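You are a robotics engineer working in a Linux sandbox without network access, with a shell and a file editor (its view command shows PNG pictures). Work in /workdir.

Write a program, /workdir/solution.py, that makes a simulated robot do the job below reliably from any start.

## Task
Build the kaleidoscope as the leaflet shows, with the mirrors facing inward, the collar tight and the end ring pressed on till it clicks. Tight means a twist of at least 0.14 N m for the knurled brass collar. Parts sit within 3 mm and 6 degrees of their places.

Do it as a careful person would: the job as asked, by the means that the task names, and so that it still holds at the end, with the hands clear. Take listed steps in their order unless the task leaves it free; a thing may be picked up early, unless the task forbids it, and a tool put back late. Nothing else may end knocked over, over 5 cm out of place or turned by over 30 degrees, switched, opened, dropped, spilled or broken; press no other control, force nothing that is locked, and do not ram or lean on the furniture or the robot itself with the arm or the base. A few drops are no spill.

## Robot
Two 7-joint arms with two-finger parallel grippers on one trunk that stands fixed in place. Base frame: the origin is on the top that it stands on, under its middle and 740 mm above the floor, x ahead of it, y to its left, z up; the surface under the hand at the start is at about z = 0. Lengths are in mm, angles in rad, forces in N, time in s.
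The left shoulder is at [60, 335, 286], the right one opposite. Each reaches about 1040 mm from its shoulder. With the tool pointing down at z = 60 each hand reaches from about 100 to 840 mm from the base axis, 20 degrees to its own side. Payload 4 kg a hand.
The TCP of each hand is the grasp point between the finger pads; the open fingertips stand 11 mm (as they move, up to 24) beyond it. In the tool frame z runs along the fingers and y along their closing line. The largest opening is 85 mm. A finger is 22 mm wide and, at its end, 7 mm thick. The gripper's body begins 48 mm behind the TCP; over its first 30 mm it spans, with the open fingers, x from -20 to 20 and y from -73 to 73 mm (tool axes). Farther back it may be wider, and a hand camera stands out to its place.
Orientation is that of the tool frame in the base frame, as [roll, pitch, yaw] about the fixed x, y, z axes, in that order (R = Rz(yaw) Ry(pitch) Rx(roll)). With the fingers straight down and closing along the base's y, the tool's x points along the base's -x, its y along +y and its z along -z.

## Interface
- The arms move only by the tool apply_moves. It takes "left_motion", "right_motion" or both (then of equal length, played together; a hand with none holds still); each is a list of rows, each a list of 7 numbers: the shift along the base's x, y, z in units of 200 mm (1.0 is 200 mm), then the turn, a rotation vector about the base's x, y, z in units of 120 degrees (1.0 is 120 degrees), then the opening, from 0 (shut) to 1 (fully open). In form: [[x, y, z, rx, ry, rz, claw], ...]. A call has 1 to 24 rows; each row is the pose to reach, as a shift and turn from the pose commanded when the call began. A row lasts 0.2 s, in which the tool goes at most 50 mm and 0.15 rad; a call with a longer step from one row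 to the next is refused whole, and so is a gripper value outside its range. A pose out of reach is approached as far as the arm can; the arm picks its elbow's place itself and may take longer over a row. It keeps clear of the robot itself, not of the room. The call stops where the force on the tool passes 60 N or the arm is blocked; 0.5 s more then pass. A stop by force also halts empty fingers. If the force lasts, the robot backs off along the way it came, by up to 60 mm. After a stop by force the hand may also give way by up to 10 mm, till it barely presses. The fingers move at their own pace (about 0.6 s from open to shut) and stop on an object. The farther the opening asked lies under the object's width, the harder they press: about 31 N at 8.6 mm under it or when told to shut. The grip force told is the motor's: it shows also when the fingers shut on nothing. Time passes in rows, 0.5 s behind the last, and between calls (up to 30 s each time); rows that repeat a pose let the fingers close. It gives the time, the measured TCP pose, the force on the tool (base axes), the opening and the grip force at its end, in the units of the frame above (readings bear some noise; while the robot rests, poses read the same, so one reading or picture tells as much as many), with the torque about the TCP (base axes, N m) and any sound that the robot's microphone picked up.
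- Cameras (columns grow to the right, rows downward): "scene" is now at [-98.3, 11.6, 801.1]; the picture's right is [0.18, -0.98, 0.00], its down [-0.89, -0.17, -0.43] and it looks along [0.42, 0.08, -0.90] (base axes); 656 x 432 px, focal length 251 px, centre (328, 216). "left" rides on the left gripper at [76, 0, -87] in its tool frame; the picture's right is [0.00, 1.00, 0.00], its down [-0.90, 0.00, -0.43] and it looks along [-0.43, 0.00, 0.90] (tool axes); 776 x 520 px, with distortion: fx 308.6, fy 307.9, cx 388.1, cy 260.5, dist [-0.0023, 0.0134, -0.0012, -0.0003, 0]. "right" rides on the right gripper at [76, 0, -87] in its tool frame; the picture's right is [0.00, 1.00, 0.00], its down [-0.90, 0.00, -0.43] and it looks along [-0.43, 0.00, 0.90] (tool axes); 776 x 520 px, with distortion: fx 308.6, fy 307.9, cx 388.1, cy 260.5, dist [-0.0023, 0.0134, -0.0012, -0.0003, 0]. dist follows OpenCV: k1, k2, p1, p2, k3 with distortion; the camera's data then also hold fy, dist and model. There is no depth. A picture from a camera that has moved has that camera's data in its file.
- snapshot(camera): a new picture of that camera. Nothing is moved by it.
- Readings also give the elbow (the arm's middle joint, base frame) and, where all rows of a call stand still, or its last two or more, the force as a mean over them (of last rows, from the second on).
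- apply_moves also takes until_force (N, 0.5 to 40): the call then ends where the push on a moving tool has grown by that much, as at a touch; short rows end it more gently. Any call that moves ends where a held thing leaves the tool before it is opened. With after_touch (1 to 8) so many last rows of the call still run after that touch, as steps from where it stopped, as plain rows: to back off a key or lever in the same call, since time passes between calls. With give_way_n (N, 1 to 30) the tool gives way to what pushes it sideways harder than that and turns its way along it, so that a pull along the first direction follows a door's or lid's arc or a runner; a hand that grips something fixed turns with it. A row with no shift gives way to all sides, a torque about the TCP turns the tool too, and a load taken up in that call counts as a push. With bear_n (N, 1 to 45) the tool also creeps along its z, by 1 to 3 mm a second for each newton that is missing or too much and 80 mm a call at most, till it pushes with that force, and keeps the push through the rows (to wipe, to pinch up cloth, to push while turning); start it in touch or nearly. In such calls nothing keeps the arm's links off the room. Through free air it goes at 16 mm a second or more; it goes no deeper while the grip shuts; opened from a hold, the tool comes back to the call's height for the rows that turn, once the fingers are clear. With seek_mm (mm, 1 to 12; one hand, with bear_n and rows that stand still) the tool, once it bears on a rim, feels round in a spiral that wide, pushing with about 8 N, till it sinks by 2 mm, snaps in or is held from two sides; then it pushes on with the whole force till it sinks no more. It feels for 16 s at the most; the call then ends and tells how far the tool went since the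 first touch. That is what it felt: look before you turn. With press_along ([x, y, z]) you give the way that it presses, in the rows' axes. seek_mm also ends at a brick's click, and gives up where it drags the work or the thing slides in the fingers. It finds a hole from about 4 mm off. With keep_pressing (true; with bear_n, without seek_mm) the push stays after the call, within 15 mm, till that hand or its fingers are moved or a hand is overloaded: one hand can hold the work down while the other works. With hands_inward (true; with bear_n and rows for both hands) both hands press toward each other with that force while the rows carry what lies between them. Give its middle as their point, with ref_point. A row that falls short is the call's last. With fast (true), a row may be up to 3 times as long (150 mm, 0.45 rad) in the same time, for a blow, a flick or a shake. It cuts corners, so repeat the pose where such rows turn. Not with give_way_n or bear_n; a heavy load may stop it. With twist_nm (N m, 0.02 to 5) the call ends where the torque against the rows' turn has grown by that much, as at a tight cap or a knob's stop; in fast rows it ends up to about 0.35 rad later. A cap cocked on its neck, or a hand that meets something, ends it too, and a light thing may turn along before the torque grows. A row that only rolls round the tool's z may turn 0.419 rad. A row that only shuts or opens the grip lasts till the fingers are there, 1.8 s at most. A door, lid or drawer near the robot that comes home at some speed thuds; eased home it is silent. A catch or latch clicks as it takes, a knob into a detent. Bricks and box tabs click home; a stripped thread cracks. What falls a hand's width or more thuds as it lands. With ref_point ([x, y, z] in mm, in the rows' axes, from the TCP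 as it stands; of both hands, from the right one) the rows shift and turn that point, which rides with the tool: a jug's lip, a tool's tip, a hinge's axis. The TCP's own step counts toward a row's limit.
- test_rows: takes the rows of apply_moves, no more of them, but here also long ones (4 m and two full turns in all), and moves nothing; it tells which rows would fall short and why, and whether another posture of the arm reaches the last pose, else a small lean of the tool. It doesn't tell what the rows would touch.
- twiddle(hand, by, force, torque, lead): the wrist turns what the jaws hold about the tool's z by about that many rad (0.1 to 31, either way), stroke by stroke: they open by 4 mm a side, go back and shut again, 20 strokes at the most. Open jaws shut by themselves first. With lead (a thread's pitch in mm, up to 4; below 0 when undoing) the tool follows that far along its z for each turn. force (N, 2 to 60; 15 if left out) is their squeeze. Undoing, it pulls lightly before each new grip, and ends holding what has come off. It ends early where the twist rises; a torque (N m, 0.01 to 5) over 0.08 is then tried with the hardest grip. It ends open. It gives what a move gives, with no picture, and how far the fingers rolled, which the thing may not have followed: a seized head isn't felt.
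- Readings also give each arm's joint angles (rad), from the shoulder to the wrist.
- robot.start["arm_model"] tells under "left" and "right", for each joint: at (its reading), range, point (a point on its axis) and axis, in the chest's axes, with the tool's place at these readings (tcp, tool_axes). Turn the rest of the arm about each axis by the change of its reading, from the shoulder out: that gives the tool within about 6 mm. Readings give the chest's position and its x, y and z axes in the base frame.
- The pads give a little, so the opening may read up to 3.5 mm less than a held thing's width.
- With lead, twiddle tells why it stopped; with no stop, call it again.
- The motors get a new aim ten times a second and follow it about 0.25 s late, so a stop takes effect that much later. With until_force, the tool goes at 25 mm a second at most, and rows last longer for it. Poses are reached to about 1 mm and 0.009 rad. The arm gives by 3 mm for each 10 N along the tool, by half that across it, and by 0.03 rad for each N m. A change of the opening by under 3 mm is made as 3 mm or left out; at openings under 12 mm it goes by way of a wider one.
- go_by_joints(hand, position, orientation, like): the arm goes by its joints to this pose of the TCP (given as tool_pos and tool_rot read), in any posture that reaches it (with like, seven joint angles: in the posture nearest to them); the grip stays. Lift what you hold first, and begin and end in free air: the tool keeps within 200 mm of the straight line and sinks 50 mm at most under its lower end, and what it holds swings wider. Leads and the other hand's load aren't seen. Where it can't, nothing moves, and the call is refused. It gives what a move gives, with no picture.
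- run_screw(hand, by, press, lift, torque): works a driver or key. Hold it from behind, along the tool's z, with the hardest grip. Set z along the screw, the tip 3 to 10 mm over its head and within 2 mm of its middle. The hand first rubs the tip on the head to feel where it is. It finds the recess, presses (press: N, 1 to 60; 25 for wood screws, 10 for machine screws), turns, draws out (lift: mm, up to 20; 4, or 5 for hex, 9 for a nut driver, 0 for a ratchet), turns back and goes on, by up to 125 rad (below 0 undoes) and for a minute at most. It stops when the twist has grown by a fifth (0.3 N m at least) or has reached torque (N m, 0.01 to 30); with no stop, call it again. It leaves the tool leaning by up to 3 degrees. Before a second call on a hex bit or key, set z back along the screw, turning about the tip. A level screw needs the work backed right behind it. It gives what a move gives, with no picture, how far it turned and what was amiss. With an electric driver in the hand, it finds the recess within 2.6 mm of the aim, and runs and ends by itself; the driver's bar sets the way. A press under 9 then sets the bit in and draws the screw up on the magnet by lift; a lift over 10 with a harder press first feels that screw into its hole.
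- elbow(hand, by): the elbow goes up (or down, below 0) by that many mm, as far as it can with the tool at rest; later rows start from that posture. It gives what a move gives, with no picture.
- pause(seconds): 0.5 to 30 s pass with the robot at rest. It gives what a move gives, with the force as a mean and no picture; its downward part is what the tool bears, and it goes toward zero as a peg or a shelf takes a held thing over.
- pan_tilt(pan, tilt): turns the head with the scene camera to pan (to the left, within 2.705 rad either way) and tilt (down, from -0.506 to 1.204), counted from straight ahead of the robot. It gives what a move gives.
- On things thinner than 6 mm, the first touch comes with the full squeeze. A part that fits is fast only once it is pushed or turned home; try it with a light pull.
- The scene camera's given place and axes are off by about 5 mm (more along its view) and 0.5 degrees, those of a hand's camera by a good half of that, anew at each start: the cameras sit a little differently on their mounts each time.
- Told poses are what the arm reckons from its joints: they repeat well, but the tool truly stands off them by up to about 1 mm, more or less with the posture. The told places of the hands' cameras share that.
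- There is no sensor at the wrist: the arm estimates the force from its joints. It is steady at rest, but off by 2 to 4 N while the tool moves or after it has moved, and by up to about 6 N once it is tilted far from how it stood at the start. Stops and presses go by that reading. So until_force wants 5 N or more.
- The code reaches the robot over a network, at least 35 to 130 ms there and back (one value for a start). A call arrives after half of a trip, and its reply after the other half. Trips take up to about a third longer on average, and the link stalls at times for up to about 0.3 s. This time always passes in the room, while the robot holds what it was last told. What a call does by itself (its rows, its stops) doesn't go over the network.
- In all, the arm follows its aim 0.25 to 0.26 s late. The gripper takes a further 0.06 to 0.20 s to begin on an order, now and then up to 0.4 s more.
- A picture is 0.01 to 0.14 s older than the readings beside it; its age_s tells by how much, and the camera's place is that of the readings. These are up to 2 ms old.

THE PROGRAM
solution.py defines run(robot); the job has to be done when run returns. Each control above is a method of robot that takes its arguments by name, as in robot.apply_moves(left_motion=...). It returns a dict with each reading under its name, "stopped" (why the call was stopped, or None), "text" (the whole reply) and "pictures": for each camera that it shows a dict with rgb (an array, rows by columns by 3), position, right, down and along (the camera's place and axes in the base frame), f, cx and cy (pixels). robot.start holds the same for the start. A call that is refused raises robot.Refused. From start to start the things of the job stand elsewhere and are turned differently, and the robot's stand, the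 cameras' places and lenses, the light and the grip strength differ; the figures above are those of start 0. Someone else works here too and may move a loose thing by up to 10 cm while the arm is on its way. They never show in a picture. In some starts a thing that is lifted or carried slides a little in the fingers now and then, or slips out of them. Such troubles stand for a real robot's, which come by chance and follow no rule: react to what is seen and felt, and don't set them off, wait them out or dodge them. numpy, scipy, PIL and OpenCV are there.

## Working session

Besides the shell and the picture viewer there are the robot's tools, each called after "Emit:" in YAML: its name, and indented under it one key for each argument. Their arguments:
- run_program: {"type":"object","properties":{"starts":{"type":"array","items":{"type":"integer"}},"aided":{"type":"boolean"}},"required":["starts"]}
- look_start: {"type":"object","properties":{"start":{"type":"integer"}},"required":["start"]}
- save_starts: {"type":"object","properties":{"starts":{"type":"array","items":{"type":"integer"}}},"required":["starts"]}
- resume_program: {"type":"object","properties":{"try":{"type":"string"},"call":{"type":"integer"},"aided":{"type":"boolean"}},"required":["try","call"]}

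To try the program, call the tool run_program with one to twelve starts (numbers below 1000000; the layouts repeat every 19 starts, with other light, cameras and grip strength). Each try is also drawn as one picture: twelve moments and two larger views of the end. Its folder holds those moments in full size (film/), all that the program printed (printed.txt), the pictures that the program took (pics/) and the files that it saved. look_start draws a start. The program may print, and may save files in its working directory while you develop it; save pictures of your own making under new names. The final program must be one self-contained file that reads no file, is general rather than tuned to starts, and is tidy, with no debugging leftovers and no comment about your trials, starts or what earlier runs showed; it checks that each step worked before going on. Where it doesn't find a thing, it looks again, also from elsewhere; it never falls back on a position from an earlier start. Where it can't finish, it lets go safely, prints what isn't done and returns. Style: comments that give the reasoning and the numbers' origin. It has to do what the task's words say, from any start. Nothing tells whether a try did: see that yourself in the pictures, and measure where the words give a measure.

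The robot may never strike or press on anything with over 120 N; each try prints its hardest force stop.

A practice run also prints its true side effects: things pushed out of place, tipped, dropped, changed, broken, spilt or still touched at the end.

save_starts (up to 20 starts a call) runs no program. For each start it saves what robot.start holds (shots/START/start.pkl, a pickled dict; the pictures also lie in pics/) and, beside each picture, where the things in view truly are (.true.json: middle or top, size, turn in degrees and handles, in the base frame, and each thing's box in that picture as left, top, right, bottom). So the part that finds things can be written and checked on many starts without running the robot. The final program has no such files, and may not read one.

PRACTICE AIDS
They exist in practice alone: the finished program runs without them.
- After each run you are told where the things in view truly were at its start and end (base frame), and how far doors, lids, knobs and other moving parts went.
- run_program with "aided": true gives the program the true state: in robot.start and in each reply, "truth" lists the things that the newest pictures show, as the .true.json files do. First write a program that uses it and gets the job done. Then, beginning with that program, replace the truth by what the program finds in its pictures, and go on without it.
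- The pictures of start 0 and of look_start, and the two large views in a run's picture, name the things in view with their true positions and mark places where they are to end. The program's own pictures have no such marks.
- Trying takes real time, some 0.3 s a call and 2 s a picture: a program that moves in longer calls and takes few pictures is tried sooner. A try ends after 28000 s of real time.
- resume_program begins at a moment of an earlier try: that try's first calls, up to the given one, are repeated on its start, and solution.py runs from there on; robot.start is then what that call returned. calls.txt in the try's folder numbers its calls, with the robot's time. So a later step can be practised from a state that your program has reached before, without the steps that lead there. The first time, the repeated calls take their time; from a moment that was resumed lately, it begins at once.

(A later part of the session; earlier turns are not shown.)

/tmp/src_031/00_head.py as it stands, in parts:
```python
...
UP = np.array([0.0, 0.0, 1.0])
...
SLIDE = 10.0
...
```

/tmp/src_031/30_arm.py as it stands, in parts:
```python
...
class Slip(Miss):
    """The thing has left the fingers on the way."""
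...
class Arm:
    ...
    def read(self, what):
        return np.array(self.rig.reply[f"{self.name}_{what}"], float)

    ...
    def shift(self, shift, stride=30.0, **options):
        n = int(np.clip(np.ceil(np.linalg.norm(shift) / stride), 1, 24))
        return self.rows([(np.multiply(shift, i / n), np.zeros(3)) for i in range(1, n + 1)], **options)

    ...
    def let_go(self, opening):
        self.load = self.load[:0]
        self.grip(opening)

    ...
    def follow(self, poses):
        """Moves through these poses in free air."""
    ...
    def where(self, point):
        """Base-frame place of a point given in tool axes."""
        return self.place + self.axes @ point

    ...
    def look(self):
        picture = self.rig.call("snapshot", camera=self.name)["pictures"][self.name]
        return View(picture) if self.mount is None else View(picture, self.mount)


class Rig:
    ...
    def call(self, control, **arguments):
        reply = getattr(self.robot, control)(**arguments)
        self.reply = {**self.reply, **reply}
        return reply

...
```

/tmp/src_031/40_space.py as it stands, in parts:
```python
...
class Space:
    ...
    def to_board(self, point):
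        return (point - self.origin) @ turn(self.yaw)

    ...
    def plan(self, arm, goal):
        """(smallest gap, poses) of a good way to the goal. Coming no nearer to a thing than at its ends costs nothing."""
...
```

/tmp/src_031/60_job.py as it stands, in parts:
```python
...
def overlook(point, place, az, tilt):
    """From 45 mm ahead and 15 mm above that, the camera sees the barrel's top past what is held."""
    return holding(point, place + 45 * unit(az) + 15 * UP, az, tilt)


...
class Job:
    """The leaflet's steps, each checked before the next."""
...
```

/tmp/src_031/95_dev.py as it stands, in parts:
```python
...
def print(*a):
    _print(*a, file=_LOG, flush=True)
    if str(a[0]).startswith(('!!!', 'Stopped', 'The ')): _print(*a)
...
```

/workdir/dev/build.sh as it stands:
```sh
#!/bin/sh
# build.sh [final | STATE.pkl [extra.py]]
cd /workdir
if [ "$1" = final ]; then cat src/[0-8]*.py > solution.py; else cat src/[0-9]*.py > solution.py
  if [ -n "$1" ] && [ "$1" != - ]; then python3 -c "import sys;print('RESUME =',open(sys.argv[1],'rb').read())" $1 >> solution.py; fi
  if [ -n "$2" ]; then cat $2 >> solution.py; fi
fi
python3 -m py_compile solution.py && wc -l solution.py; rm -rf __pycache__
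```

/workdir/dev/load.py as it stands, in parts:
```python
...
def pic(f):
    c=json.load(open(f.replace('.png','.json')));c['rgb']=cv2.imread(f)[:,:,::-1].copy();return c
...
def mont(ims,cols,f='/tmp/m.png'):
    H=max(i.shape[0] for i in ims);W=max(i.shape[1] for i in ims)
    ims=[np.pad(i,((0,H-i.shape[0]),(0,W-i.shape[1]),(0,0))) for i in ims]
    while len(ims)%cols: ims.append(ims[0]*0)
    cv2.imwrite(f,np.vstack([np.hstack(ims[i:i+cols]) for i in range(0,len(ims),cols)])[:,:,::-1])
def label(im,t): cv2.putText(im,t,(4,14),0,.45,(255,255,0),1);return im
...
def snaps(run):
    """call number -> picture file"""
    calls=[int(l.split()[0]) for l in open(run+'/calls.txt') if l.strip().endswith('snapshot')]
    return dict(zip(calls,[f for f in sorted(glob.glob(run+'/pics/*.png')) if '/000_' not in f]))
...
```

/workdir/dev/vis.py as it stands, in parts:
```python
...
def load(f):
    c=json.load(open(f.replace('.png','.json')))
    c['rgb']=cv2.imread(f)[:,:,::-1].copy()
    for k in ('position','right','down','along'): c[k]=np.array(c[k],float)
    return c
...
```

Emit:
run_program:
  starts: [0,5,9,3,6,15]
  aided: true

```text
start 0: the program ran to its end; ended at 60 s after 47 calls; force stops 0; side effects: none; picture: runs/032_start0/film.png
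truly, at the start (base frame, mm): mirror strip middle [424.0, 403.0, 81.0], turned -135.0 degrees; mirror strip middle [378.0, 357.0, 81.0], turned -135.0 degrees; mirror strip middle [332.0, 311.0, 81.0], turned -135.0 degrees; clear round pane middle [180.0, 152.0, 40.0], turned -45.0 degrees; glass chip dish middle [113.0, 85.0, 28.0], turned -45.0 degrees; frosted round pane middle [244.0, 88.0, 40.0], turned -45.0 degrees; knurled brass collar middle [453.0, 283.0, 35.0], turned -45.0 degrees; red end ring middle [177.0, 21.0, 32.0], turned -45.0 degrees; kaleidoscope barrel middle [276.0, 219.0, 81.0], turned -135.0 degrees; kaleidoscope leaflet middle [534.0, 87.0, 133.0], turned -137.0 degrees
truly, at the end (base frame, mm): mirror strip middle [417.0, 411.0, 105.0], turned -135.0 degrees; mirror strip middle [378.0, 357.0, 81.0], turned -135.0 degrees; mirror strip middle [333.0, 311.0, 81.0], turned -135.0 degrees; clear round pane middle [180.0, 152.0, 40.0], turned -45.0 degrees; glass chip dish middle [113.0, 85.0, 28.0], turned -45.0 degrees; frosted round pane middle [244.0, 88.0, 40.0], turned -45.0 degrees; knurled brass collar middle [453.0, 283.0, 35.0], turned -45.0 degrees; red end ring middle [177.0, 21.0, 32.0], turned -45.0 degrees; kaleidoscope barrel middle [276.0, 219.0, 81.0], turned -135.0 degrees; kaleidoscope work board middle [301.0, 194.0, 24.0], turned -135.0 degrees; kaleidoscope leaflet middle [534.0, 87.0, 133.0], turned -137.0 degrees; checked cloth middle [720.0, 518.0, 21.0], its own corners [[818.0, 454.0, 1.0], [692.0, 438.0, 1.0], [681.0, 539.0, 31.0], [802.0, 622.0, 1.0]], 27% lying open
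!!! dropped 105.0 70 0
!!!    [-26. 235.  81.] {'yaw': -135.0, 'tilt': 0, 'foot_top_z': [20.0, 142.0]}
!!!    [-26. 169.  81.] {'yaw': -135.0, 'tilt': 0, 'foot_top_z': [20.0, 142.0]}
!!!    [-25. 105.  81.] {'yaw': -135.0, 'tilt': 0, 'foot_top_z': [20.0, 142.0]}
!!! dropped 170.0 90 0
!!!    [-26. 235.  81.] {'yaw': -135.0, 'tilt': 0, 'foot_top_z': [20.0, 142.0]}
!!!    [-26. 169.  81.] {'yaw': -135.0, 'tilt': 0, 'foot_top_z': [20.0, 142.0]}
!!!    [-25. 105.  81.] {'yaw': -135.0, 'tilt': 0, 'foot_top_z': [20.0, 142.0]}
!!! dropped 235.0 70 0
!!!    [-36. 235. 105.] {'yaw': -135.0, 'tilt': 10, 'foot_top_z': [44.0, 165.0]}
!!!    [-26. 169.  81.] {'yaw': -135.0, 'tilt': 0, 'foot_top_z': [20.0, 142.0]}
!!!    [-25. 105.  81.] {'yaw': -135.0, 'tilt': 0, 'foot_top_z': [20.0, 142.0]}
The kaleidoscope is built.

start 5: the program ran to its end; ended at 64 s after 50 calls; force stops 0; side effects: none; picture: runs/032_start5/film.png
truly, at the start (base frame, mm): mirror strip middle [424.0, 474.0, 81.0], turned -135.0 degrees; mirror strip middle [378.0, 428.0, 81.0], turned -135.0 degrees; mirror strip middle [332.0, 382.0, 81.0], turned -135.0 degrees; clear round pane middle [180.0, 223.0, 40.0], turned -45.0 degrees; glass chip dish middle [113.0, 156.0, 28.0], turned -45.0 degrees; frosted round pane middle [244.0, 159.0, 40.0], turned -45.0 degrees; knurled brass collar middle [453.0, 354.0, 35.0], turned -45.0 degrees; red end ring middle [177.0, 92.0, 32.0], turned -45.0 degrees; kaleidoscope leaflet middle [440.0, 55.0, 133.0], turned -144.0 degrees; kaleidoscope barrel middle [276.0, 290.0, 81.0], turned -135.0 degrees
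truly, at the end (base frame, mm): mirror strip middle [424.0, 473.0, 81.0], turned -135.0 degrees; mirror strip middle [425.0, 385.0, 51.0], turned -133.0 degrees; mirror strip middle [293.0, 430.0, 2.0], turned -36.0 degrees; clear round pane middle [180.0, 223.0, 40.0], turned -45.0 degrees; glass chip dish middle [113.0, 156.0, 28.0], turned -45.0 degrees; frosted round pane middle [244.0, 159.0, 40.0], turned -45.0 degrees; knurled brass collar middle [453.0, 354.0, 35.0], turned -45.0 degrees; red end ring middle [177.0, 92.0, 32.0], turned -45.0 degrees; kaleidoscope barrel middle [276.0, 290.0, 81.0], turned -135.0 degrees; kaleidoscope work board middle [301.0, 265.0, 24.0], turned -135.0 degrees; kaleidoscope leaflet middle [440.0, 55.0, 133.0], turned -144.0 degrees; checked cloth middle [720.0, 589.0, 21.0], its own corners [[818.0, 524.0, 1.0], [692.0, 509.0, 1.0], [681.0, 610.0, 31.0], [802.0, 693.0, 1.0]], 27% lying open
!!! dropped 105.0 150 0.5
!!!    [-24. 235.  81.] {'yaw': -135.0, 'tilt': 0, 'foot_top_z': [20.0, 142.0]}
!!!    [-24. 170.  81.] {'yaw': -135.0, 'tilt': 0, 'foot_top_z': [20.0, 142.0]}
!!!    [-85. 111.   2.] {'yaw': -36.0, 'tilt': 90, 'foot_top_z': [0.0, 3.0]}
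!!! dropped 170.0 55 0
!!!    [-24. 235.  81.] {'yaw': -135.0, 'tilt': 0, 'foot_top_z': [20.0, 142.0]}
!!!    [ 40. 172.  51.] {'yaw': -133.0, 'tilt': 89, 'foot_top_z': [48.0, 53.0]}
!!!    [-85. 111.   2.] {'yaw': -36.0, 'tilt': 90, 'foot_top_z': [0.0, 3.0]}
!!! dropped 235.0 40 0
!!!    [-23. 234.  81.] {'yaw': -135.0, 'tilt': 0, 'foot_top_z': [20.0, 142.0]}
!!!    [ 40. 172.  51.] {'yaw': -133.0, 'tilt': 89, 'foot_top_z': [48.0, 53.0]}
!!!    [-85. 111.   2.] {'yaw': -36.0, 'tilt': 90, 'foot_top_z': [0.0, 3.0]}
The kaleidoscope is built.

start 9: the program ran to its end; ended at 78 s after 52 calls; force stops 0; side effects: none; picture: runs/032_start9/film.png
truly, at the start (base frame, mm): mirror strip middle [165.0, -65.0, 81.0], turned -90.0 degrees; mirror strip middle [165.0, -130.0, 81.0], turned -90.0 degrees; mirror strip middle [165.0, -195.0, 81.0], turned -90.0 degrees; clear round pane middle [170.0, -415.0, 40.0], turned 0.0 degrees; glass chip dish middle [170.0, -510.0, 28.0], turned 0.0 degrees; frosted round pane middle [260.0, -415.0, 40.0], turned 0.0 degrees; knurled brass collar middle [270.0, -130.0, 35.0], turned 0.0 degrees; red end ring middle [260.0, -510.0, 32.0], turned 0.0 degrees; kaleidoscope leaflet middle [469.0, -410.0, 133.0], turned -91.0 degrees; kaleidoscope barrel middle [190.0, -300.0, 81.0], turned -90.0 degrees; kaleidoscope work board middle [225.0, -300.0, 24.0], turned -90.0 degrees
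truly, at the end (base frame, mm): mirror strip middle [248.0, -190.0, 22.0], turned -90.0 degrees; mirror strip middle [231.0, -134.0, 45.0], turned -89.0 degrees; mirror strip middle [165.0, -195.0, 81.0], turned -90.0 degrees; clear round pane middle [170.0, -415.0, 40.0], turned 0.0 degrees; glass chip dish middle [170.0, -510.0, 28.0], turned 0.0 degrees; frosted round pane middle [260.0, -415.0, 40.0], turned 0.0 degrees; knurled brass collar middle [270.0, -130.0, 35.0], turned 0.0 degrees; red end ring middle [260.0, -510.0, 32.0], turned 0.0 degrees; kaleidoscope barrel middle [190.0, -300.0, 81.0], turned -90.0 degrees; kaleidoscope work board middle [225.0, -300.0, 24.0], turned -90.0 degrees; checked cloth middle [293.0, 225.0, 21.0], its own corners [[407.0, 249.0, 1.0], [330.0, 149.0, 1.0], [250.0, 213.0, 31.0], [277.0, 357.0, 1.0]], 27% lying open; kaleidoscope leaflet middle [469.0, -410.0, 133.0], turned -91.0 degrees
!!! dropped 105.0 40 0
!!!    [-26. 235.  81.] {'yaw': -90.0, 'tilt': 0, 'foot_top_z': [20.0, 142.0]}
!!!    [-26. 170.  81.] {'yaw': -90.0, 'tilt': 0, 'foot_top_z': [20.0, 142.0]}
!!!    [-26. 105.  81.] {'yaw': -90.0, 'tilt': 0, 'foot_top_z': [20.0, 142.0]}
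!!! dropped 170.0 120 0
!!!    [-26. 235.  81.] {'yaw': -90.0, 'tilt': 0, 'foot_top_z': [20.0, 142.0]}
!!!    [ 40. 166.  45.] {'yaw': -89.0, 'tilt': 68, 'foot_top_z': [20.0, 71.0]}
!!!    [-26. 105.  81.] {'yaw': -90.0, 'tilt': 0, 'foot_top_z': [20.0, 142.0]}
!!! dropped 235.0 150 0.53
!!!    [ 57. 110.  22.] {'yaw': -90.0, 'tilt': 90, 'foot_top_z': [20.0, 23.0]}
!!!    [ 40. 166.  45.] {'yaw': -89.0, 'tilt': 68, 'foot_top_z': [20.0, 71.0]}
!!!    [-26. 105.  81.] {'yaw': -90.0, 'tilt': 0, 'foot_top_z': [20.0, 142.0]}
The kaleidoscope is built.

start 3: the program ran to its end; ended at 64 s after 47 calls; force stops 0; side effects: none; picture: runs/032_start3/film.png
truly, at the start (base frame, mm): mirror strip middle [424.0, 403.0, 81.0], turned -135.0 degrees; mirror strip middle [378.0, 357.0, 81.0], turned -135.0 degrees; mirror strip middle [332.0, 311.0, 81.0], turned -135.0 degrees; clear round pane middle [180.0, 152.0, 40.0], turned -45.0 degrees; glass chip dish middle [113.0, 85.0, 28.0], turned -45.0 degrees; frosted round pane middle [244.0, 88.0, 40.0], turned -45.0 degrees; knurled brass collar middle [453.0, 283.0, 35.0], turned -45.0 degrees; red end ring middle [177.0, 21.0, 32.0], turned -45.0 degrees; kaleidoscope leaflet middle [503.0, 54.0, 133.0], turned -130.0 degrees; kaleidoscope barrel middle [276.0, 219.0, 81.0], turned -135.0 degrees
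truly, at the end (base frame, mm): mirror strip middle [424.0, 403.0, 81.0], turned -135.0 degrees; mirror strip middle [437.0, 290.0, 51.0], turned -140.0 degrees; mirror strip middle [333.0, 312.0, 81.0], turned -135.0 degrees; clear round pane middle [180.0, 152.0, 40.0], turned -45.0 degrees; glass chip dish middle [113.0, 85.0, 28.0], turned -45.0 degrees; frosted round pane middle [244.0, 88.0, 40.0], turned -45.0 degrees; knurled brass collar middle [453.0, 283.0, 35.0], turned -45.0 degrees; red end ring middle [177.0, 21.0, 32.0], turned -45.0 degrees; kaleidoscope barrel middle [276.0, 219.0, 81.0], turned -135.0 degrees; kaleidoscope work board middle [301.0, 194.0, 24.0], turned -135.0 degrees; kaleidoscope leaflet middle [503.0, 54.0, 133.0], turned -130.0 degrees; checked cloth middle [720.0, 518.0, 21.0], its own corners [[818.0, 454.0, 1.0], [692.0, 438.0, 1.0], [681.0, 539.0, 31.0], [802.0, 622.0, 1.0]], 27% lying open
!!! dropped 105.0 40 0
!!!    [-25. 234.  81.] {'yaw': -135.0, 'tilt': 0, 'foot_top_z': [20.0, 142.0]}
!!!    [-25. 169.  81.] {'yaw': -135.0, 'tilt': 0, 'foot_top_z': [20.0, 142.0]}
!!!    [-25. 105.  81.] {'yaw': -135.0, 'tilt': 0, 'foot_top_z': [20.0, 142.0]}
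!!! dropped 170.0 120 0
!!!    [-25. 234.  81.] {'yaw': -135.0, 'tilt': 0, 'foot_top_z': [20.0, 142.0]}
!!!    [ 64. 163.  51.] {'yaw': -140.0, 'tilt': 90, 'foot_top_z': [50.0, 53.0]}
!!!    [-25. 105.  81.] {'yaw': -135.0, 'tilt': 0, 'foot_top_z': [20.0, 142.0]}
!!! dropped 235.0 40 0
!!!    [-25. 234.  81.] {'yaw': -135.0, 'tilt': 0, 'foot_top_z': [20.0, 142.0]}
!!!    [ 64. 163.  51.] {'yaw': -140.0, 'tilt': 90, 'foot_top_z': [50.0, 53.0]}
!!!    [-25. 105.  81.] {'yaw': -135.0, 'tilt': 0, 'foot_top_z': [20.0, 142.0]}
The kaleidoscope is built.

start 6: the program ran to its end; ended at 71 s after 49 calls; force stops 0; side effects: none; picture: runs/032_start6/film.png
truly, at the start (base frame, mm): mirror strip middle [424.0, 474.0, 81.0], turned -135.0 degrees; mirror strip middle [378.0, 428.0, 81.0], turned -135.0 degrees; mirror strip middle [332.0, 382.0, 81.0], turned -135.0 degrees; clear round pane middle [180.0, 223.0, 40.0], turned -45.0 degrees; glass chip dish middle [113.0, 156.0, 28.0], turned -45.0 degrees; frosted round pane middle [244.0, 159.0, 40.0], turned -45.0 degrees; knurled brass collar middle [452.0, 354.0, 35.0], turned -45.0 degrees; red end ring middle [177.0, 92.0, 32.0], turned -45.0 degrees; kaleidoscope leaflet middle [462.0, 68.0, 133.0], turned -130.0 degrees; kaleidoscope barrel middle [276.0, 290.0, 81.0], turned -135.0 degrees; kaleidoscope work board middle [300.0, 265.0, 24.0], turned -135.0 degrees
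truly, at the end (base frame, mm): mirror strip middle [424.0, 474.0, 81.0], turned -135.0 degrees; mirror strip middle [378.0, 427.0, 81.0], turned -135.0 degrees; mirror strip middle [332.0, 382.0, 81.0], turned -135.0 degrees; clear round pane middle [180.0, 223.0, 40.0], turned -45.0 degrees; glass chip dish middle [113.0, 156.0, 28.0], turned -45.0 degrees; frosted round pane middle [244.0, 159.0, 40.0], turned -45.0 degrees; knurled brass collar middle [452.0, 354.0, 35.0], turned -45.0 degrees; red end ring middle [177.0, 92.0, 32.0], turned -45.0 degrees; kaleidoscope leaflet middle [462.0, 68.0, 133.0], turned -130.0 degrees; kaleidoscope barrel middle [276.0, 290.0, 81.0], turned -135.0 degrees; kaleidoscope work board middle [300.0, 265.0, 24.0], turned -135.0 degrees; checked cloth middle [719.0, 589.0, 21.0], its own corners [[818.0, 525.0, 1.0], [692.0, 509.0, 1.0], [681.0, 610.0, 31.0], [801.0, 693.0, 1.0]], 27% lying open
!!! dropped 105.0 40 0
!!!    [-25. 235.  81.] {'yaw': -135.0, 'tilt': 0, 'foot_top_z': [20.0, 142.0]}
!!!    [-25. 170.  81.] {'yaw': -135.0, 'tilt': 0, 'foot_top_z': [20.0, 142.0]}
!!!    [-25. 105.  81.] {'yaw': -135.0, 'tilt': 0, 'foot_top_z': [20.0, 142.0]}
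!!! dropped 170.0 40 0
!!!    [-25. 235.  81.] {'yaw': -135.0, 'tilt': 0, 'foot_top_z': [20.0, 142.0]}
!!!    [-24. 169.  81.] {'yaw': -135.0, 'tilt': 0, 'foot_top_z': [20.0, 142.0]}
!!!    [-25. 105.  81.] {'yaw': -135.0, 'tilt': 0, 'foot_top_z': [20.0, 142.0]}
!!! dropped 235.0 40 0
!!!    [-25. 235.  81.] {'yaw': -135.0, 'tilt': 0, 'foot_top_z': [20.0, 142.0]}
!!!    [-24. 169.  81.] {'yaw': -135.0, 'tilt': 0, 'foot_top_z': [20.0, 142.0]}
!!!    [-25. 105.  81.] {'yaw': -135.0, 'tilt': 0, 'foot_top_z': [20.0, 142.0]}
The kaleidoscope is built.

start 15: the program ran to its end; ended at 75 s after 52 calls; force stops 0; side effects: none; picture: runs/032_start15/film.png
truly, at the start (base frame, mm): mirror strip middle [165.0, -65.0, 81.0], turned -90.0 degrees; mirror strip middle [165.0, -130.0, 81.0], turned -90.0 degrees; mirror strip middle [165.0, -195.0, 81.0], turned -90.0 degrees; glass chip dish middle [170.0, -510.0, 28.0], turned 0.0 degrees; frosted round pane middle [260.0, -415.0, 40.0], turned 0.0 degrees; knurled brass collar middle [270.0, -130.0, 35.0], turned 0.0 degrees; red end ring middle [260.0, -510.0, 32.0], turned 0.0 degrees; kaleidoscope leaflet middle [487.0, -376.0, 133.0], turned -91.0 degrees; kaleidoscope barrel middle [190.0, -300.0, 81.0], turned -90.0 degrees; kaleidoscope work board middle [225.0, -300.0, 24.0], turned -90.0 degrees
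truly, at the end (base frame, mm): mirror strip middle [84.0, -63.0, 13.0], turned -91.0 degrees; mirror strip middle [165.0, -130.0, 81.0], turned -90.0 degrees; mirror strip middle [85.0, -195.0, 13.0], turned -91.0 degrees; clear round pane middle [170.0, -415.0, 40.0], turned 0.0 degrees; glass chip dish middle [170.0, -510.0, 28.0], turned 0.0 degrees; frosted round pane middle [260.0, -415.0, 40.0], turned 0.0 degrees; knurled brass collar middle [270.0, -130.0, 35.0], turned 0.0 degrees; red end ring middle [260.0, -510.0, 32.0], turned 0.0 degrees; kaleidoscope barrel middle [190.0, -300.0, 81.0], turned -90.0 degrees; kaleidoscope work board middle [225.0, -300.0, 24.0], turned -90.0 degrees; checked cloth middle [293.0, 225.0, 21.0], its own corners [[407.0, 249.0, 1.0], [330.0, 149.0, 1.0], [250.0, 213.0, 31.0], [277.0, 357.0, 1.0]], 27% lying open
!!! dropped 105.0 70 0
!!!    [-25. 235.  81.] {'yaw': -90.0, 'tilt': 0, 'foot_top_z': [20.0, 142.0]}
!!!    [-25. 170.  81.] {'yaw': -90.0, 'tilt': 0, 'foot_top_z': [20.0, 142.0]}
!!!    [-105.  105.   13.] {'yaw': -91.0, 'tilt': 101, 'foot_top_z': [0.0, 26.0]}
!!! dropped 170.0 55 0
!!!    [-25. 235.  81.] {'yaw': -90.0, 'tilt': 0, 'foot_top_z': [20.0, 142.0]}
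!!!    [-25. 170.  81.] {'yaw': -90.0, 'tilt': 0, 'foot_top_z': [20.0, 142.0]}
!!!    [-105.  105.   13.] {'yaw': -91.0, 'tilt': 101, 'foot_top_z': [0.0, 26.0]}
!!! dropped 235.0 70 0
!!!    [-106.  237.   13.] {'yaw': -91.0, 'tilt': 101, 'foot_top_z': [0.0, 26.0]}
!!!    [-25. 170.  81.] {'yaw': -90.0, 'tilt': 0, 'foot_top_z': [20.0, 142.0]}
!!!    [-105.  105.   13.] {'yaw': -91.0, 'tilt': 101, 'foot_top_z': [0.0, 26.0]}
The kaleidoscope is built.
```

```bash
cd /workdir && python3 - <<'E'
exec(open('/workdir/dev/load.py').read())
ims=[]
for s in (0,5,9,3,15):
    S=snaps('runs/032_start%d'%s);f=S[max(S)]
    ims.append(label((np.clip(pic(f)['rgb']/255,0,1)**.7*255).astype(np.uint8),str(s)))
mont(ims,2)
E
```

```text
(no output)
```

View /tmp/m.png

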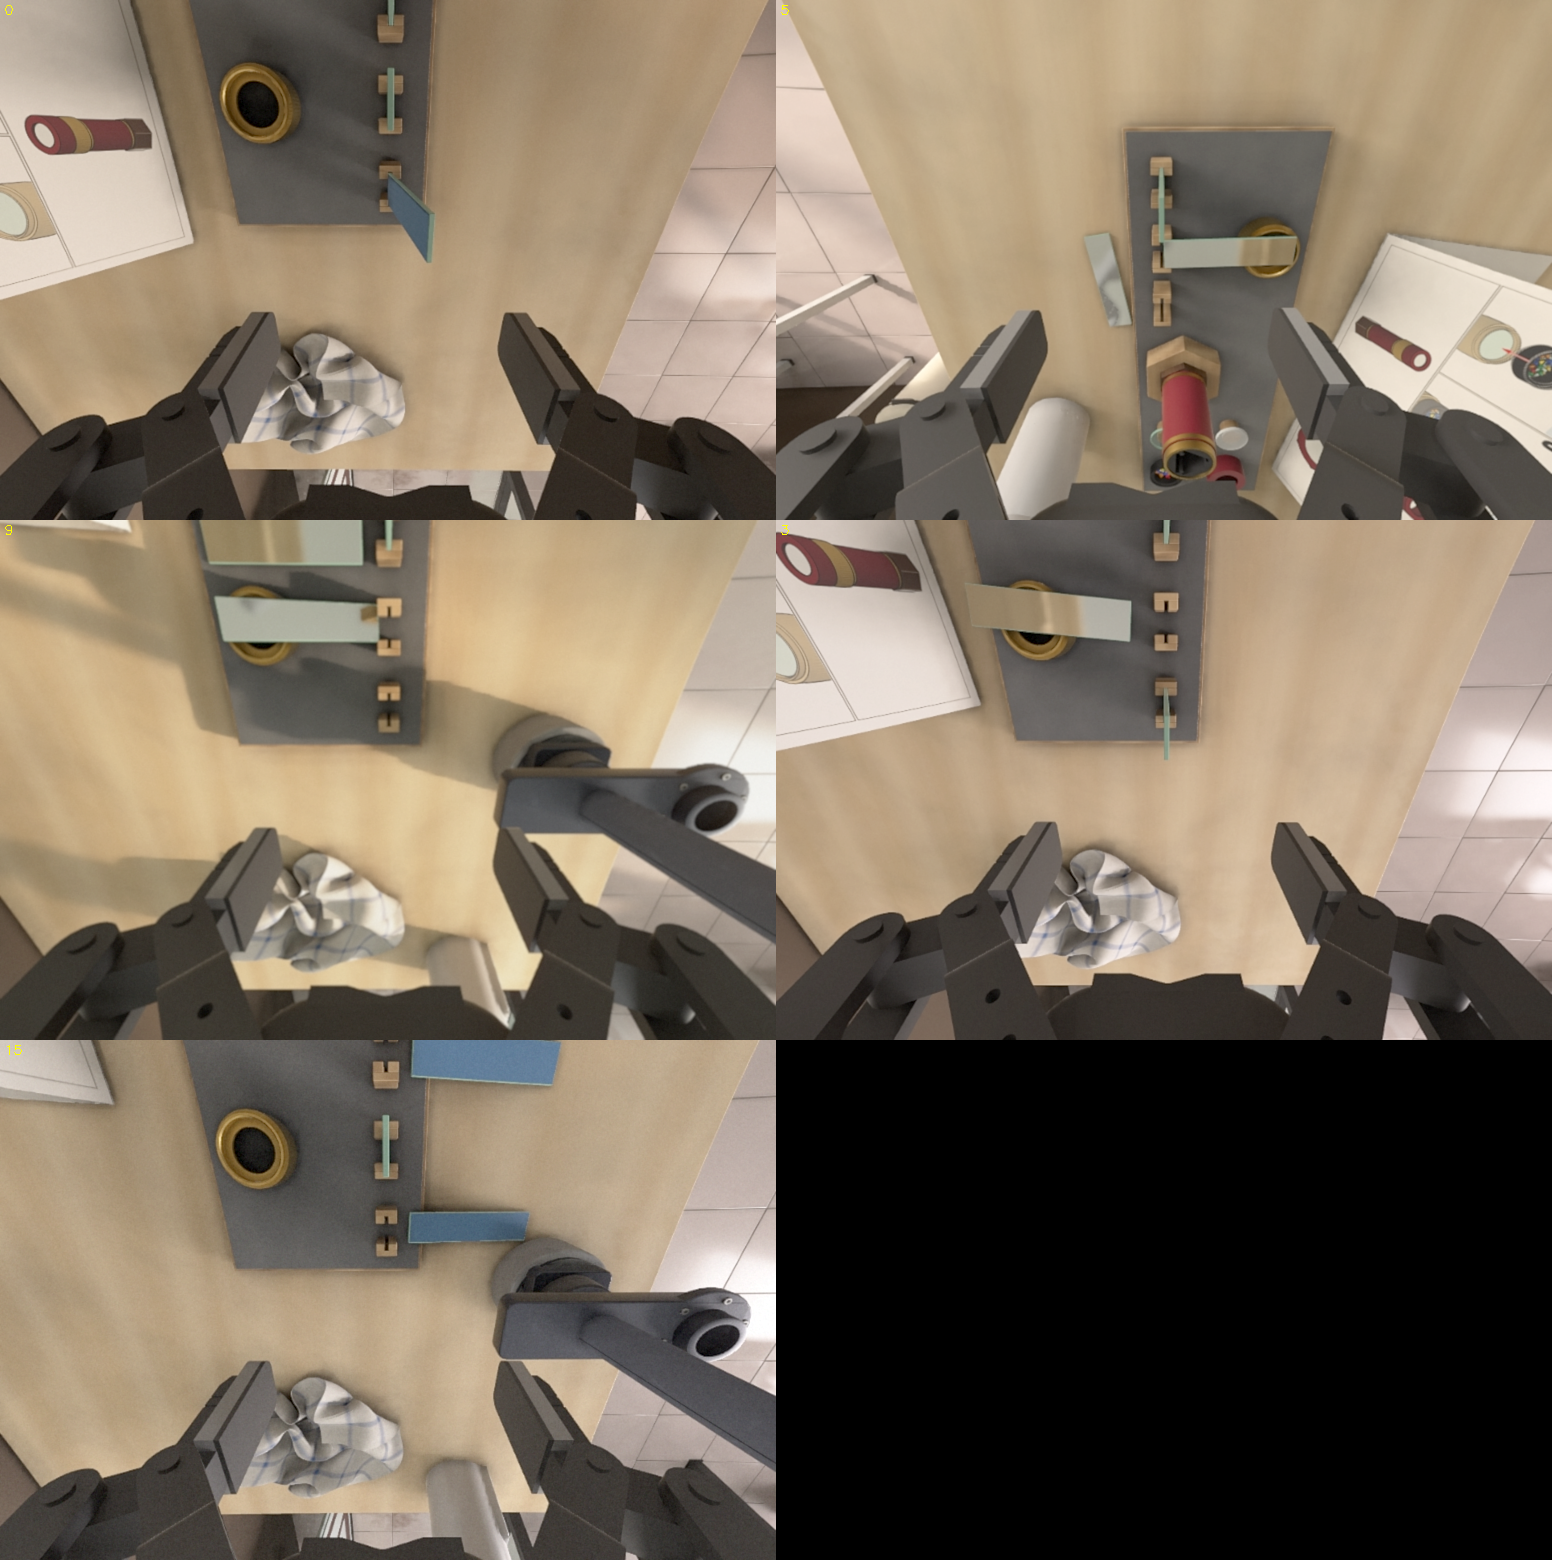

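```bash
cd /workdir && cat > dev/x_dropround.py <<'E'

# experiment: let go of each round part once, early on its way
_R = np.random.default_rng()
Job.fit_mirror = lambda s, y: None
_DONE = set()
_land = Job.land_part
def _land2(self, part, plan, point):
    arm, space = self.arm, self.space
    if part.name not in _DONE:
        _DONE.add(part.name)
        clear = (max(self.stack_top, part.landing) + part.pinch + SLIDE) * UP
        n = _R.choice([0, 0, 1, 2, 4, 6])
        if n: arm.follow(space.plan(arm, overlook(point, space.origin + clear, plan.put, plan.tilt))[1][:n])
        else: arm.shift(-_R.uniform(0, 20) * UP)
        at = space.to_board(arm.where(point)) - [0, 0, part.pinch]
        arm.let_go(part.width + 10)
        self.rig.call('pause', seconds=1)
        arm.look()
        print('!!! dropped', part.name, at.round(), [(space.to_board(np.array(t['centre'])).round().tolist(), t.get('tilt')) for t in self.rig.reply['truth'] if part.name.split()[0] in t['name']])
        raise Slip('test')
    return _land(self, part, plan, point)
Job.land_part = _land2
E
dev/build.sh - dev/x_dropround.py
```

```text
1554 solution.py
```

Emit:
run_program:
  starts: [0,5,9,3,6,15,4,17]
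  aided: true

```text
start 0: the program ran to its end; ended at 367 s after 187 calls; force stops 0; side effects: none; picture: runs/033_start0/film.png
truly, at the start (base frame, mm): mirror strip middle [424.0, 403.0, 81.0], turned -135.0 degrees; mirror strip middle [378.0, 357.0, 81.0], turned -135.0 degrees; mirror strip middle [332.0, 311.0, 81.0], turned -135.0 degrees; clear round pane middle [180.0, 152.0, 40.0], turned -45.0 degrees; glass chip dish middle [113.0, 85.0, 28.0], turned -45.0 degrees; frosted round pane middle [244.0, 88.0, 40.0], turned -45.0 degrees; knurled brass collar middle [453.0, 283.0, 35.0], turned -45.0 degrees; red end ring middle [177.0, 21.0, 32.0], turned -45.0 degrees; kaleidoscope barrel middle [276.0, 219.0, 81.0], turned -135.0 degrees; kaleidoscope leaflet middle [534.0, 87.0, 133.0], turned -137.0 degrees
truly, at the end (base frame, mm): mirror strip middle [332.0, 311.0, 81.0], turned -135.0 degrees; glass chip dish middle [276.0, 219.0, 169.0], turned 0.0 degrees; frosted round pane middle [277.0, 219.0, 177.0], turned 5.0 degrees; knurled brass collar middle [276.0, 219.0, 150.0], turned -80.0 degrees; red end ring middle [276.0, 219.0, 172.0], turned -1.0 degrees; kaleidoscope barrel middle [276.0, 219.0, 81.0], turned -135.0 degrees; kaleidoscope work board middle [301.0, 194.0, 24.0], turned -135.0 degrees; kaleidoscope leaflet middle [534.0, 87.0, 133.0], turned -137.0 degrees
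!!! dropped collar [ 95. 222.  57.] [([95.0, 223.0, 35.0], 0)]
!!! MISS #23 test
!!! dropped clear pane [ -20. -115.  119.] [([-22.0, -116.0, 40.0], 0)]
!!! MISS #71 test
!!! dropped chip dish [ -20. -210.  106.] [([-22.0, -208.0, 28.0], 0)]
!!! MISS #98 test
!!! dropped frosted pane [ 41. -87. 202.] [([41.0, -86.0, 22.0], 0)]
!!! MISS #129 test
!!! dropped end ring [  51. -154.  203.] [([52.0, -156.0, 32.0], 0)]
!!! MISS #162 test
The kaleidoscope is built.

start 5: the program ran to its end; ended at 195 s after 74 calls; force stops 0; side effects: none; picture: runs/033_start5/film.png
truly, at the start (base frame, mm): mirror strip middle [424.0, 474.0, 81.0], turned -135.0 degrees; mirror strip middle [378.0, 428.0, 81.0], turned -135.0 degrees; mirror strip middle [332.0, 382.0, 81.0], turned -135.0 degrees; clear round pane middle [180.0, 223.0, 40.0], turned -45.0 degrees; glass chip dish middle [113.0, 156.0, 28.0], turned -45.0 degrees; frosted round pane middle [244.0, 159.0, 40.0], turned -45.0 degrees; knurled brass collar middle [453.0, 354.0, 35.0], turned -45.0 degrees; red end ring middle [177.0, 92.0, 32.0], turned -45.0 degrees; kaleidoscope leaflet middle [440.0, 55.0, 133.0], turned -144.0 degrees; kaleidoscope barrel middle [276.0, 290.0, 81.0], turned -135.0 degrees
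truly, at the end (base frame, mm): mirror strip middle [424.0, 474.0, 81.0], turned -135.0 degrees; mirror strip middle [378.0, 428.0, 81.0], turned -135.0 degrees; mirror strip middle [332.0, 382.0, 81.0], turned -135.0 degrees; clear round pane middle [206.0, 278.0, 22.0], turned -57.0 degrees; glass chip dish middle [113.0, 156.0, 28.0], turned -45.0 degrees; frosted round pane middle [244.0, 159.0, 40.0], turned -45.0 degrees; knurled brass collar middle [276.0, 290.0, 150.0], turned -94.0 degrees; red end ring middle [177.0, 92.0, 32.0], turned -45.0 degrees; kaleidoscope barrel middle [276.0, 290.0, 81.0], turned -134.0 degrees; kaleidoscope work board middle [300.0, 265.0, 24.0], turned -135.0 degrees; kaleidoscope leaflet middle [440.0, 55.0, 133.0], turned -144.0 degrees
!!! dropped collar [ 62. 144.  85.] [([64.0, 144.0, 35.0], 0)]
!!! MISS #21 test
!!! dropped clear pane [ -24. -100.  191.] [([-40.0, -58.0, 22.0], 180)]
!!! MISS #69 test
Stopped at clear pane: neither hand has room to take it. Not done: clear pane, chip dish, frosted pane, end ring.

start 9: the program ran to its end; ended at 424 s after 227 calls; force stops 0; side effects: none; picture: runs/033_start9/film.png
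truly, at the start (base frame, mm): mirror strip middle [165.0, -65.0, 81.0], turned -90.0 degrees; mirror strip middle [165.0, -130.0, 81.0], turned -90.0 degrees; mirror strip middle [165.0, -195.0, 81.0], turned -90.0 degrees; clear round pane middle [170.0, -415.0, 40.0], turned 0.0 degrees; glass chip dish middle [170.0, -510.0, 28.0], turned 0.0 degrees; frosted round pane middle [260.0, -415.0, 40.0], turned 0.0 degrees; knurled brass collar middle [270.0, -130.0, 35.0], turned 0.0 degrees; red end ring middle [260.0, -510.0, 32.0], turned 0.0 degrees; kaleidoscope leaflet middle [469.0, -410.0, 133.0], turned -91.0 degrees; kaleidoscope barrel middle [190.0, -300.0, 81.0], turned -90.0 degrees; kaleidoscope work board middle [225.0, -300.0, 24.0], turned -90.0 degrees
truly, at the end (base frame, mm): mirror strip middle [165.0, -65.0, 81.0], turned -90.0 degrees; mirror strip middle [165.0, -130.0, 81.0], turned -90.0 degrees; mirror strip middle [165.0, -195.0, 81.0], turned -90.0 degrees; clear round pane middle [190.0, -300.0, 159.0], turned 12.0 degrees; glass chip dish middle [191.0, -300.0, 169.0], turned -11.0 degrees; frosted round pane middle [192.0, -299.0, 177.0], turned 25.0 degrees; knurled brass collar middle [190.0, -300.0, 150.0], turned -148.0 degrees; red end ring middle [190.0, -300.0, 172.0], turned 79.0 degrees; kaleidoscope barrel middle [190.0, -300.0, 81.0], turned -89.0 degrees; kaleidoscope work board middle [225.0, -300.0, 24.0], turned -90.0 degrees; kaleidoscope leaflet middle [469.0, -410.0, 133.0], turned -91.0 degrees; checked cloth middle [293.0, 225.0, 21.0], its own corners [[407.0, 249.0, 1.0], [330.0, 149.0, 1.0], [250.0, 213.0, 31.0], [277.0, 357.0, 1.0]], 27% lying open
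!!! dropped collar [ 74. 158.  75.] [([74.0, 158.0, 35.0], 0)]
!!! MISS #24 test
!!! dropped clear pane [ -21. -115.   82.] [([-19.0, -116.0, 40.0], 0)]
!!! MISS #92 test
!!! dropped chip dish [ -26. -169.  191.] [([-28.0, -168.0, 28.0], 0)]
!!! MISS #121 test
!!! dropped frosted pane [  69. -115.  123.] [([39.0, -146.0, 22.0], 180)]
!!! MISS #158 test
!!! MISS #168 the fingers met something beside it
!!! dropped end ring [  68. -210.  100.] [([69.0, -211.0, 32.0], 0)]
!!! MISS #201 test
The kaleidoscope is built.

start 3: the program ran to its end; ended at 238 s after 96 calls; force stops 0; side effects: none; picture: runs/033_start3/film.png
truly, at the start (base frame, mm): mirror strip middle [424.0, 403.0, 81.0], turned -135.0 degrees; mirror strip middle [378.0, 357.0, 81.0], turned -135.0 degrees; mirror strip middle [332.0, 311.0, 81.0], turned -135.0 degrees; clear round pane middle [180.0, 152.0, 40.0], turned -45.0 degrees; glass chip dish middle [113.0, 85.0, 28.0], turned -45.0 degrees; frosted round pane middle [244.0, 88.0, 40.0], turned -45.0 degrees; knurled brass collar middle [453.0, 283.0, 35.0], turned -45.0 degrees; red end ring middle [177.0, 21.0, 32.0], turned -45.0 degrees; kaleidoscope leaflet middle [503.0, 54.0, 133.0], turned -130.0 degrees; kaleidoscope barrel middle [276.0, 219.0, 81.0], turned -135.0 degrees
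truly, at the end (base frame, mm): mirror strip middle [424.0, 403.0, 81.0], turned -135.0 degrees; mirror strip middle [378.0, 357.0, 81.0], turned -135.0 degrees; mirror strip middle [332.0, 311.0, 81.0], turned -135.0 degrees; clear round pane middle [190.0, 167.0, 35.0], turned -33.0 degrees; glass chip dish middle [113.0, 85.0, 28.0], turned -45.0 degrees; frosted round pane middle [244.0, 88.0, 40.0], turned -45.0 degrees; knurled brass collar middle [276.0, 219.0, 150.0], turned -62.0 degrees; red end ring middle [177.0, 21.0, 32.0], turned -45.0 degrees; kaleidoscope barrel middle [276.0, 219.0, 81.0], turned -134.0 degrees; kaleidoscope leaflet middle [503.0, 54.0, 133.0], turned -130.0 degrees; kaleidoscope work board middle [301.0, 195.0, 24.0], turned -135.0 degrees; checked cloth middle [720.0, 518.0, 21.0], its own corners [[818.0, 454.0, 1.0], [692.0, 438.0, 1.0], [681.0, 539.0, 31.0], [802.0, 622.0, 1.0]], 27% lying open
!!! dropped collar [ 15. 118.  59.] [([15.0, 118.0, 35.0], 0)]
!!! MISS #25 test
!!! dropped clear pane [-23. -94. 192.] [([-24.0, -99.0, 35.0], 42)]
!!! MISS #70 test
Stopped at clear pane: it is nowhere in sight. Not done: clear pane, chip dish, frosted pane, end ring.

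start 6: the program ran to its end; ended at 357 s after 182 calls; force stops 0; side effects: none; picture: runs/033_start6/film.png
truly, at the start (base frame, mm): mirror strip middle [424.0, 474.0, 81.0], turned -135.0 degrees; mirror strip middle [378.0, 428.0, 81.0], turned -135.0 degrees; mirror strip middle [332.0, 382.0, 81.0], turned -135.0 degrees; clear round pane middle [180.0, 223.0, 40.0], turned -45.0 degrees; glass chip dish middle [113.0, 156.0, 28.0], turned -45.0 degrees; frosted round pane middle [244.0, 159.0, 40.0], turned -45.0 degrees; knurled brass collar middle [452.0, 354.0, 35.0], turned -45.0 degrees; red end ring middle [177.0, 92.0, 32.0], turned -45.0 degrees; kaleidoscope leaflet middle [462.0, 68.0, 133.0], turned -130.0 degrees; kaleidoscope barrel middle [276.0, 290.0, 81.0], turned -135.0 degrees; kaleidoscope work board middle [300.0, 265.0, 24.0], turned -135.0 degrees
truly, at the end (base frame, mm): mirror strip middle [424.0, 474.0, 81.0], turned -135.0 degrees; mirror strip middle [378.0, 428.0, 81.0], turned -135.0 degrees; mirror strip middle [332.0, 382.0, 81.0], turned -135.0 degrees; glass chip dish middle [276.0, 290.0, 169.0], turned 41.0 degrees; frosted round pane middle [235.0, 246.0, 37.0], turned -34.0 degrees; knurled brass collar middle [276.0, 290.0, 150.0], turned -76.0 degrees; red end ring middle [177.0, 92.0, 32.0], turned -45.0 degrees; kaleidoscope leaflet middle [462.0, 68.0, 133.0], turned -130.0 degrees; kaleidoscope barrel middle [276.0, 290.0, 81.0], turned -134.0 degrees; kaleidoscope work board middle [300.0, 265.0, 24.0], turned -135.0 degrees; checked cloth middle [719.0, 589.0, 21.0], its own corners [[818.0, 525.0, 1.0], [692.0, 509.0, 1.0], [681.0, 610.0, 31.0], [801.0, 693.0, 1.0]],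 27% lying open
!!! dropped collar [ 80. 170.  59.] [([81.0, 170.0, 35.0], 0)]
!!! MISS #22 test
!!! dropped clear pane [ -20. -115.  155.] [([-18.0, -120.0, 40.0], 0)]
!!! MISS #72 test
!!! dropped chip dish [ -23. -187.  189.] [([-22.0, -185.0, 28.0], 0)]
!!! MISS #105 test
!!! dropped frosted pane [  4. -59. 203.] [([3.0, -60.0, 37.0], 49)]
!!! MISS #132 test
Stopped at frosted pane: it is nowhere in sight. Not done: frosted pane, end ring.

start 15: the program ran to its end; ended at 482 s after 247 calls; force stops 0; side effects: none; picture: runs/033_start15/film.png
truly, at the start (base frame, mm): mirror strip middle [165.0, -65.0, 81.0], turned -90.0 degrees; mirror strip middle [165.0, -130.0, 81.0], turned -90.0 degrees; mirror strip middle [165.0, -195.0, 81.0], turned -90.0 degrees; glass chip dish middle [170.0, -510.0, 28.0], turned 0.0 degrees; frosted round pane middle [260.0, -415.0, 40.0], turned 0.0 degrees; knurled brass collar middle [270.0, -130.0, 35.0], turned 0.0 degrees; red end ring middle [260.0, -510.0, 32.0], turned 0.0 degrees; kaleidoscope leaflet middle [487.0, -376.0, 133.0], turned -91.0 degrees; kaleidoscope barrel middle [190.0, -300.0, 81.0], turned -90.0 degrees; kaleidoscope work board middle [225.0, -300.0, 24.0], turned -90.0 degrees
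truly, at the end (base frame, mm): mirror strip middle [165.0, -65.0, 81.0], turned -90.0 degrees; mirror strip middle [165.0, -130.0, 81.0], turned -90.0 degrees; mirror strip middle [165.0, -195.0, 81.0], turned -90.0 degrees; clear round pane middle [190.0, -300.0, 159.0], turned 81.0 degrees; glass chip dish middle [190.0, -300.0, 169.0], turned -13.0 degrees; frosted round pane middle [191.0, -299.0, 177.0], turned 137.0 degrees; knurled brass collar middle [190.0, -300.0, 150.0], turned -139.0 degrees; red end ring middle [190.0, -300.0, 172.0], turned 40.0 degrees; kaleidoscope barrel middle [190.0, -300.0, 81.0], turned -89.0 degrees; kaleidoscope work board middle [225.0, -300.0, 24.0], turned -90.0 degrees; checked cloth middle [293.0, 225.0, 21.0], its own corners [[407.0, 249.0, 1.0], [330.0, 149.0, 1.0], [250.0, 213.0, 31.0], [277.0, 357.0, 1.0]], 27% lying open; kaleidoscope leaflet middle [487.0, -376.0, 133.0], turned -91.0 degrees
!!! dropped collar [ 65. 142.  88.] [([65.0, 141.0, 35.0], 0)]
!!! MISS #26 test
!!! dropped clear pane [ -24. -100.  191.] [([19.0, -121.0, 22.0], 180)]
!!! MISS #100 test
!!! dropped chip dish [ -25. -168.  191.] [([-25.0, -167.0, 28.0], 0)]
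!!! MISS #151 test
!!! dropped frosted pane [  70. -115.  163.] [([32.0, -117.0, 22.0], 180)]
!!! MISS #189 test
!!! dropped end ring [  69. -209.  204.] [([68.0, -209.0, 32.0], 0)]
!!! MISS #218 test
The kaleidoscope is built.

start 4: the program ran to its end; ended at 316 s after 161 calls; force stops 0; side effects: none; picture: runs/033_start4/film.png
truly, at the start (base frame, mm): mirror strip middle [424.0, 403.0, 81.0], turned -135.0 degrees; mirror strip middle [378.0, 357.0, 81.0], turned -135.0 degrees; mirror strip middle [332.0, 311.0, 81.0], turned -135.0 degrees; clear round pane middle [180.0, 152.0, 40.0], turned -45.0 degrees; glass chip dish middle [113.0, 85.0, 28.0], turned -45.0 degrees; frosted round pane middle [244.0, 88.0, 40.0], turned -45.0 degrees; knurled brass collar middle [453.0, 283.0, 35.0], turned -45.0 degrees; red end ring middle [177.0, 21.0, 32.0], turned -45.0 degrees; kaleidoscope barrel middle [276.0, 219.0, 81.0], turned -135.0 degrees; kaleidoscope work board middle [301.0, 194.0, 24.0], turned -135.0 degrees; checked cloth middle [720.0, 518.0, 21.0], its own corners [[818.0, 454.0, 1.0], [692.0, 438.0, 1.0], [681.0, 539.0, 31.0], [802.0, 622.0, 1.0]], 27% lying open; kaleidoscope leaflet middle [546.0, 98.0, 133.0], turned -130.0 degrees
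truly, at the end (base frame, mm): mirror strip middle [424.0, 403.0, 81.0], turned -135.0 degrees; mirror strip middle [378.0, 357.0, 81.0], turned -135.0 degrees; mirror strip middle [332.0, 311.0, 81.0], turned -135.0 degrees; glass chip dish middle [277.0, 219.0, 169.0], turned 0.0 degrees; frosted round pane middle [236.0, 67.0, 33.0], turned -40.0 degrees; knurled brass collar middle [276.0, 219.0, 150.0], turned -134.0 degrees; red end ring middle [177.0, 21.0, 32.0], turned -45.0 degrees; kaleidoscope barrel middle [276.0, 219.0, 81.0], turned -134.0 degrees; kaleidoscope work board middle [301.0, 195.0, 24.0], turned -135.0 degrees; kaleidoscope leaflet middle [546.0, 98.0, 133.0], turned -130.0 degrees; checked cloth middle [720.0, 518.0, 21.0], its own corners [[818.0, 454.0, 1.0], [692.0, 438.0, 1.0], [681.0, 539.0, 31.0], [802.0, 622.0, 1.0]], 27% lying open
!!! dropped collar [ 48. 121. 105.] [([46.0, 120.0, 35.0], 0)]
!!! MISS #23 test
!!! dropped clear pane [ -19. -115.  119.] [([-21.0, -116.0, 40.0], 0)]
!!! MISS #68 test
!!! dropped chip dish [ -20. -210.   61.] [([-20.0, -210.0, 28.0], 0)]
!!! MISS #103 test
!!! dropped frosted pane [  69. -114.  163.] [([79.0, -136.0, 33.0], 34)]
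!!! MISS #134 test
Stopped at frosted pane: it is nowhere in sight. Not done: frosted pane, end ring.

start 17: the program ran to its end; ended at 286 s after 105 calls; force stops 0; side effects: none; picture: runs/033_start17/film.png
truly, at the start (base frame, mm): mirror strip middle [165.0, -65.0, 81.0], turned -90.0 degrees; mirror strip middle [165.0, -130.0, 81.0], turned -90.0 degrees; mirror strip middle [165.0, -195.0, 81.0], turned -90.0 degrees; clear round pane middle [170.0, -415.0, 40.0], turned 0.0 degrees; glass chip dish middle [170.0, -510.0, 28.0], turned 0.0 degrees; frosted round pane middle [260.0, -415.0, 40.0], turned 0.0 degrees; knurled brass collar middle [270.0, -130.0, 35.0], turned 0.0 degrees; red end ring middle [260.0, -510.0, 32.0], turned 0.0 degrees; kaleidoscope leaflet middle [460.0, -415.0, 133.0], turned -92.0 degrees; kaleidoscope barrel middle [190.0, -300.0, 81.0], turned -90.0 degrees
truly, at the end (base frame, mm): mirror strip middle [165.0, -65.0, 81.0], turned -90.0 degrees; mirror strip middle [165.0, -130.0, 81.0], turned -90.0 degrees; mirror strip middle [165.0, -195.0, 81.0], turned -90.0 degrees; clear round pane middle [144.0, -357.0, 22.0], turned 31.0 degrees; frosted round pane middle [260.0, -415.0, 40.0], turned 0.0 degrees; knurled brass collar middle [190.0, -300.0, 150.0], turned -137.0 degrees; red end ring middle [260.0, -510.0, 32.0], turned 0.0 degrees; kaleidoscope barrel middle [190.0, -300.0, 81.0], turned -89.0 degrees; kaleidoscope work board middle [225.0, -300.0, 24.0], turned -90.0 degrees; kaleidoscope leaflet middle [460.0, -415.0, 133.0], turned -92.0 degrees; checked cloth middle [293.0, 225.0, 21.0], its own corners [[407.0, 249.0, 1.0], [330.0, 149.0, 1.0], [250.0, 213.0, 31.0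], [277.0, 357.0, 1.0]], 27% lying open
!!! dropped collar [ 66. 142.  87.] [([65.0, 142.0, 35.0], 0)]
!!! MISS #24 test
!!! dropped clear pane [ -24. -100.  192.] [([-48.0, -57.0, 22.0], 180)]
!!! MISS #100 test
Stopped at clear pane: neither hand has room to take it. Not done: clear pane, chip dish, frosted pane, end ring.
```

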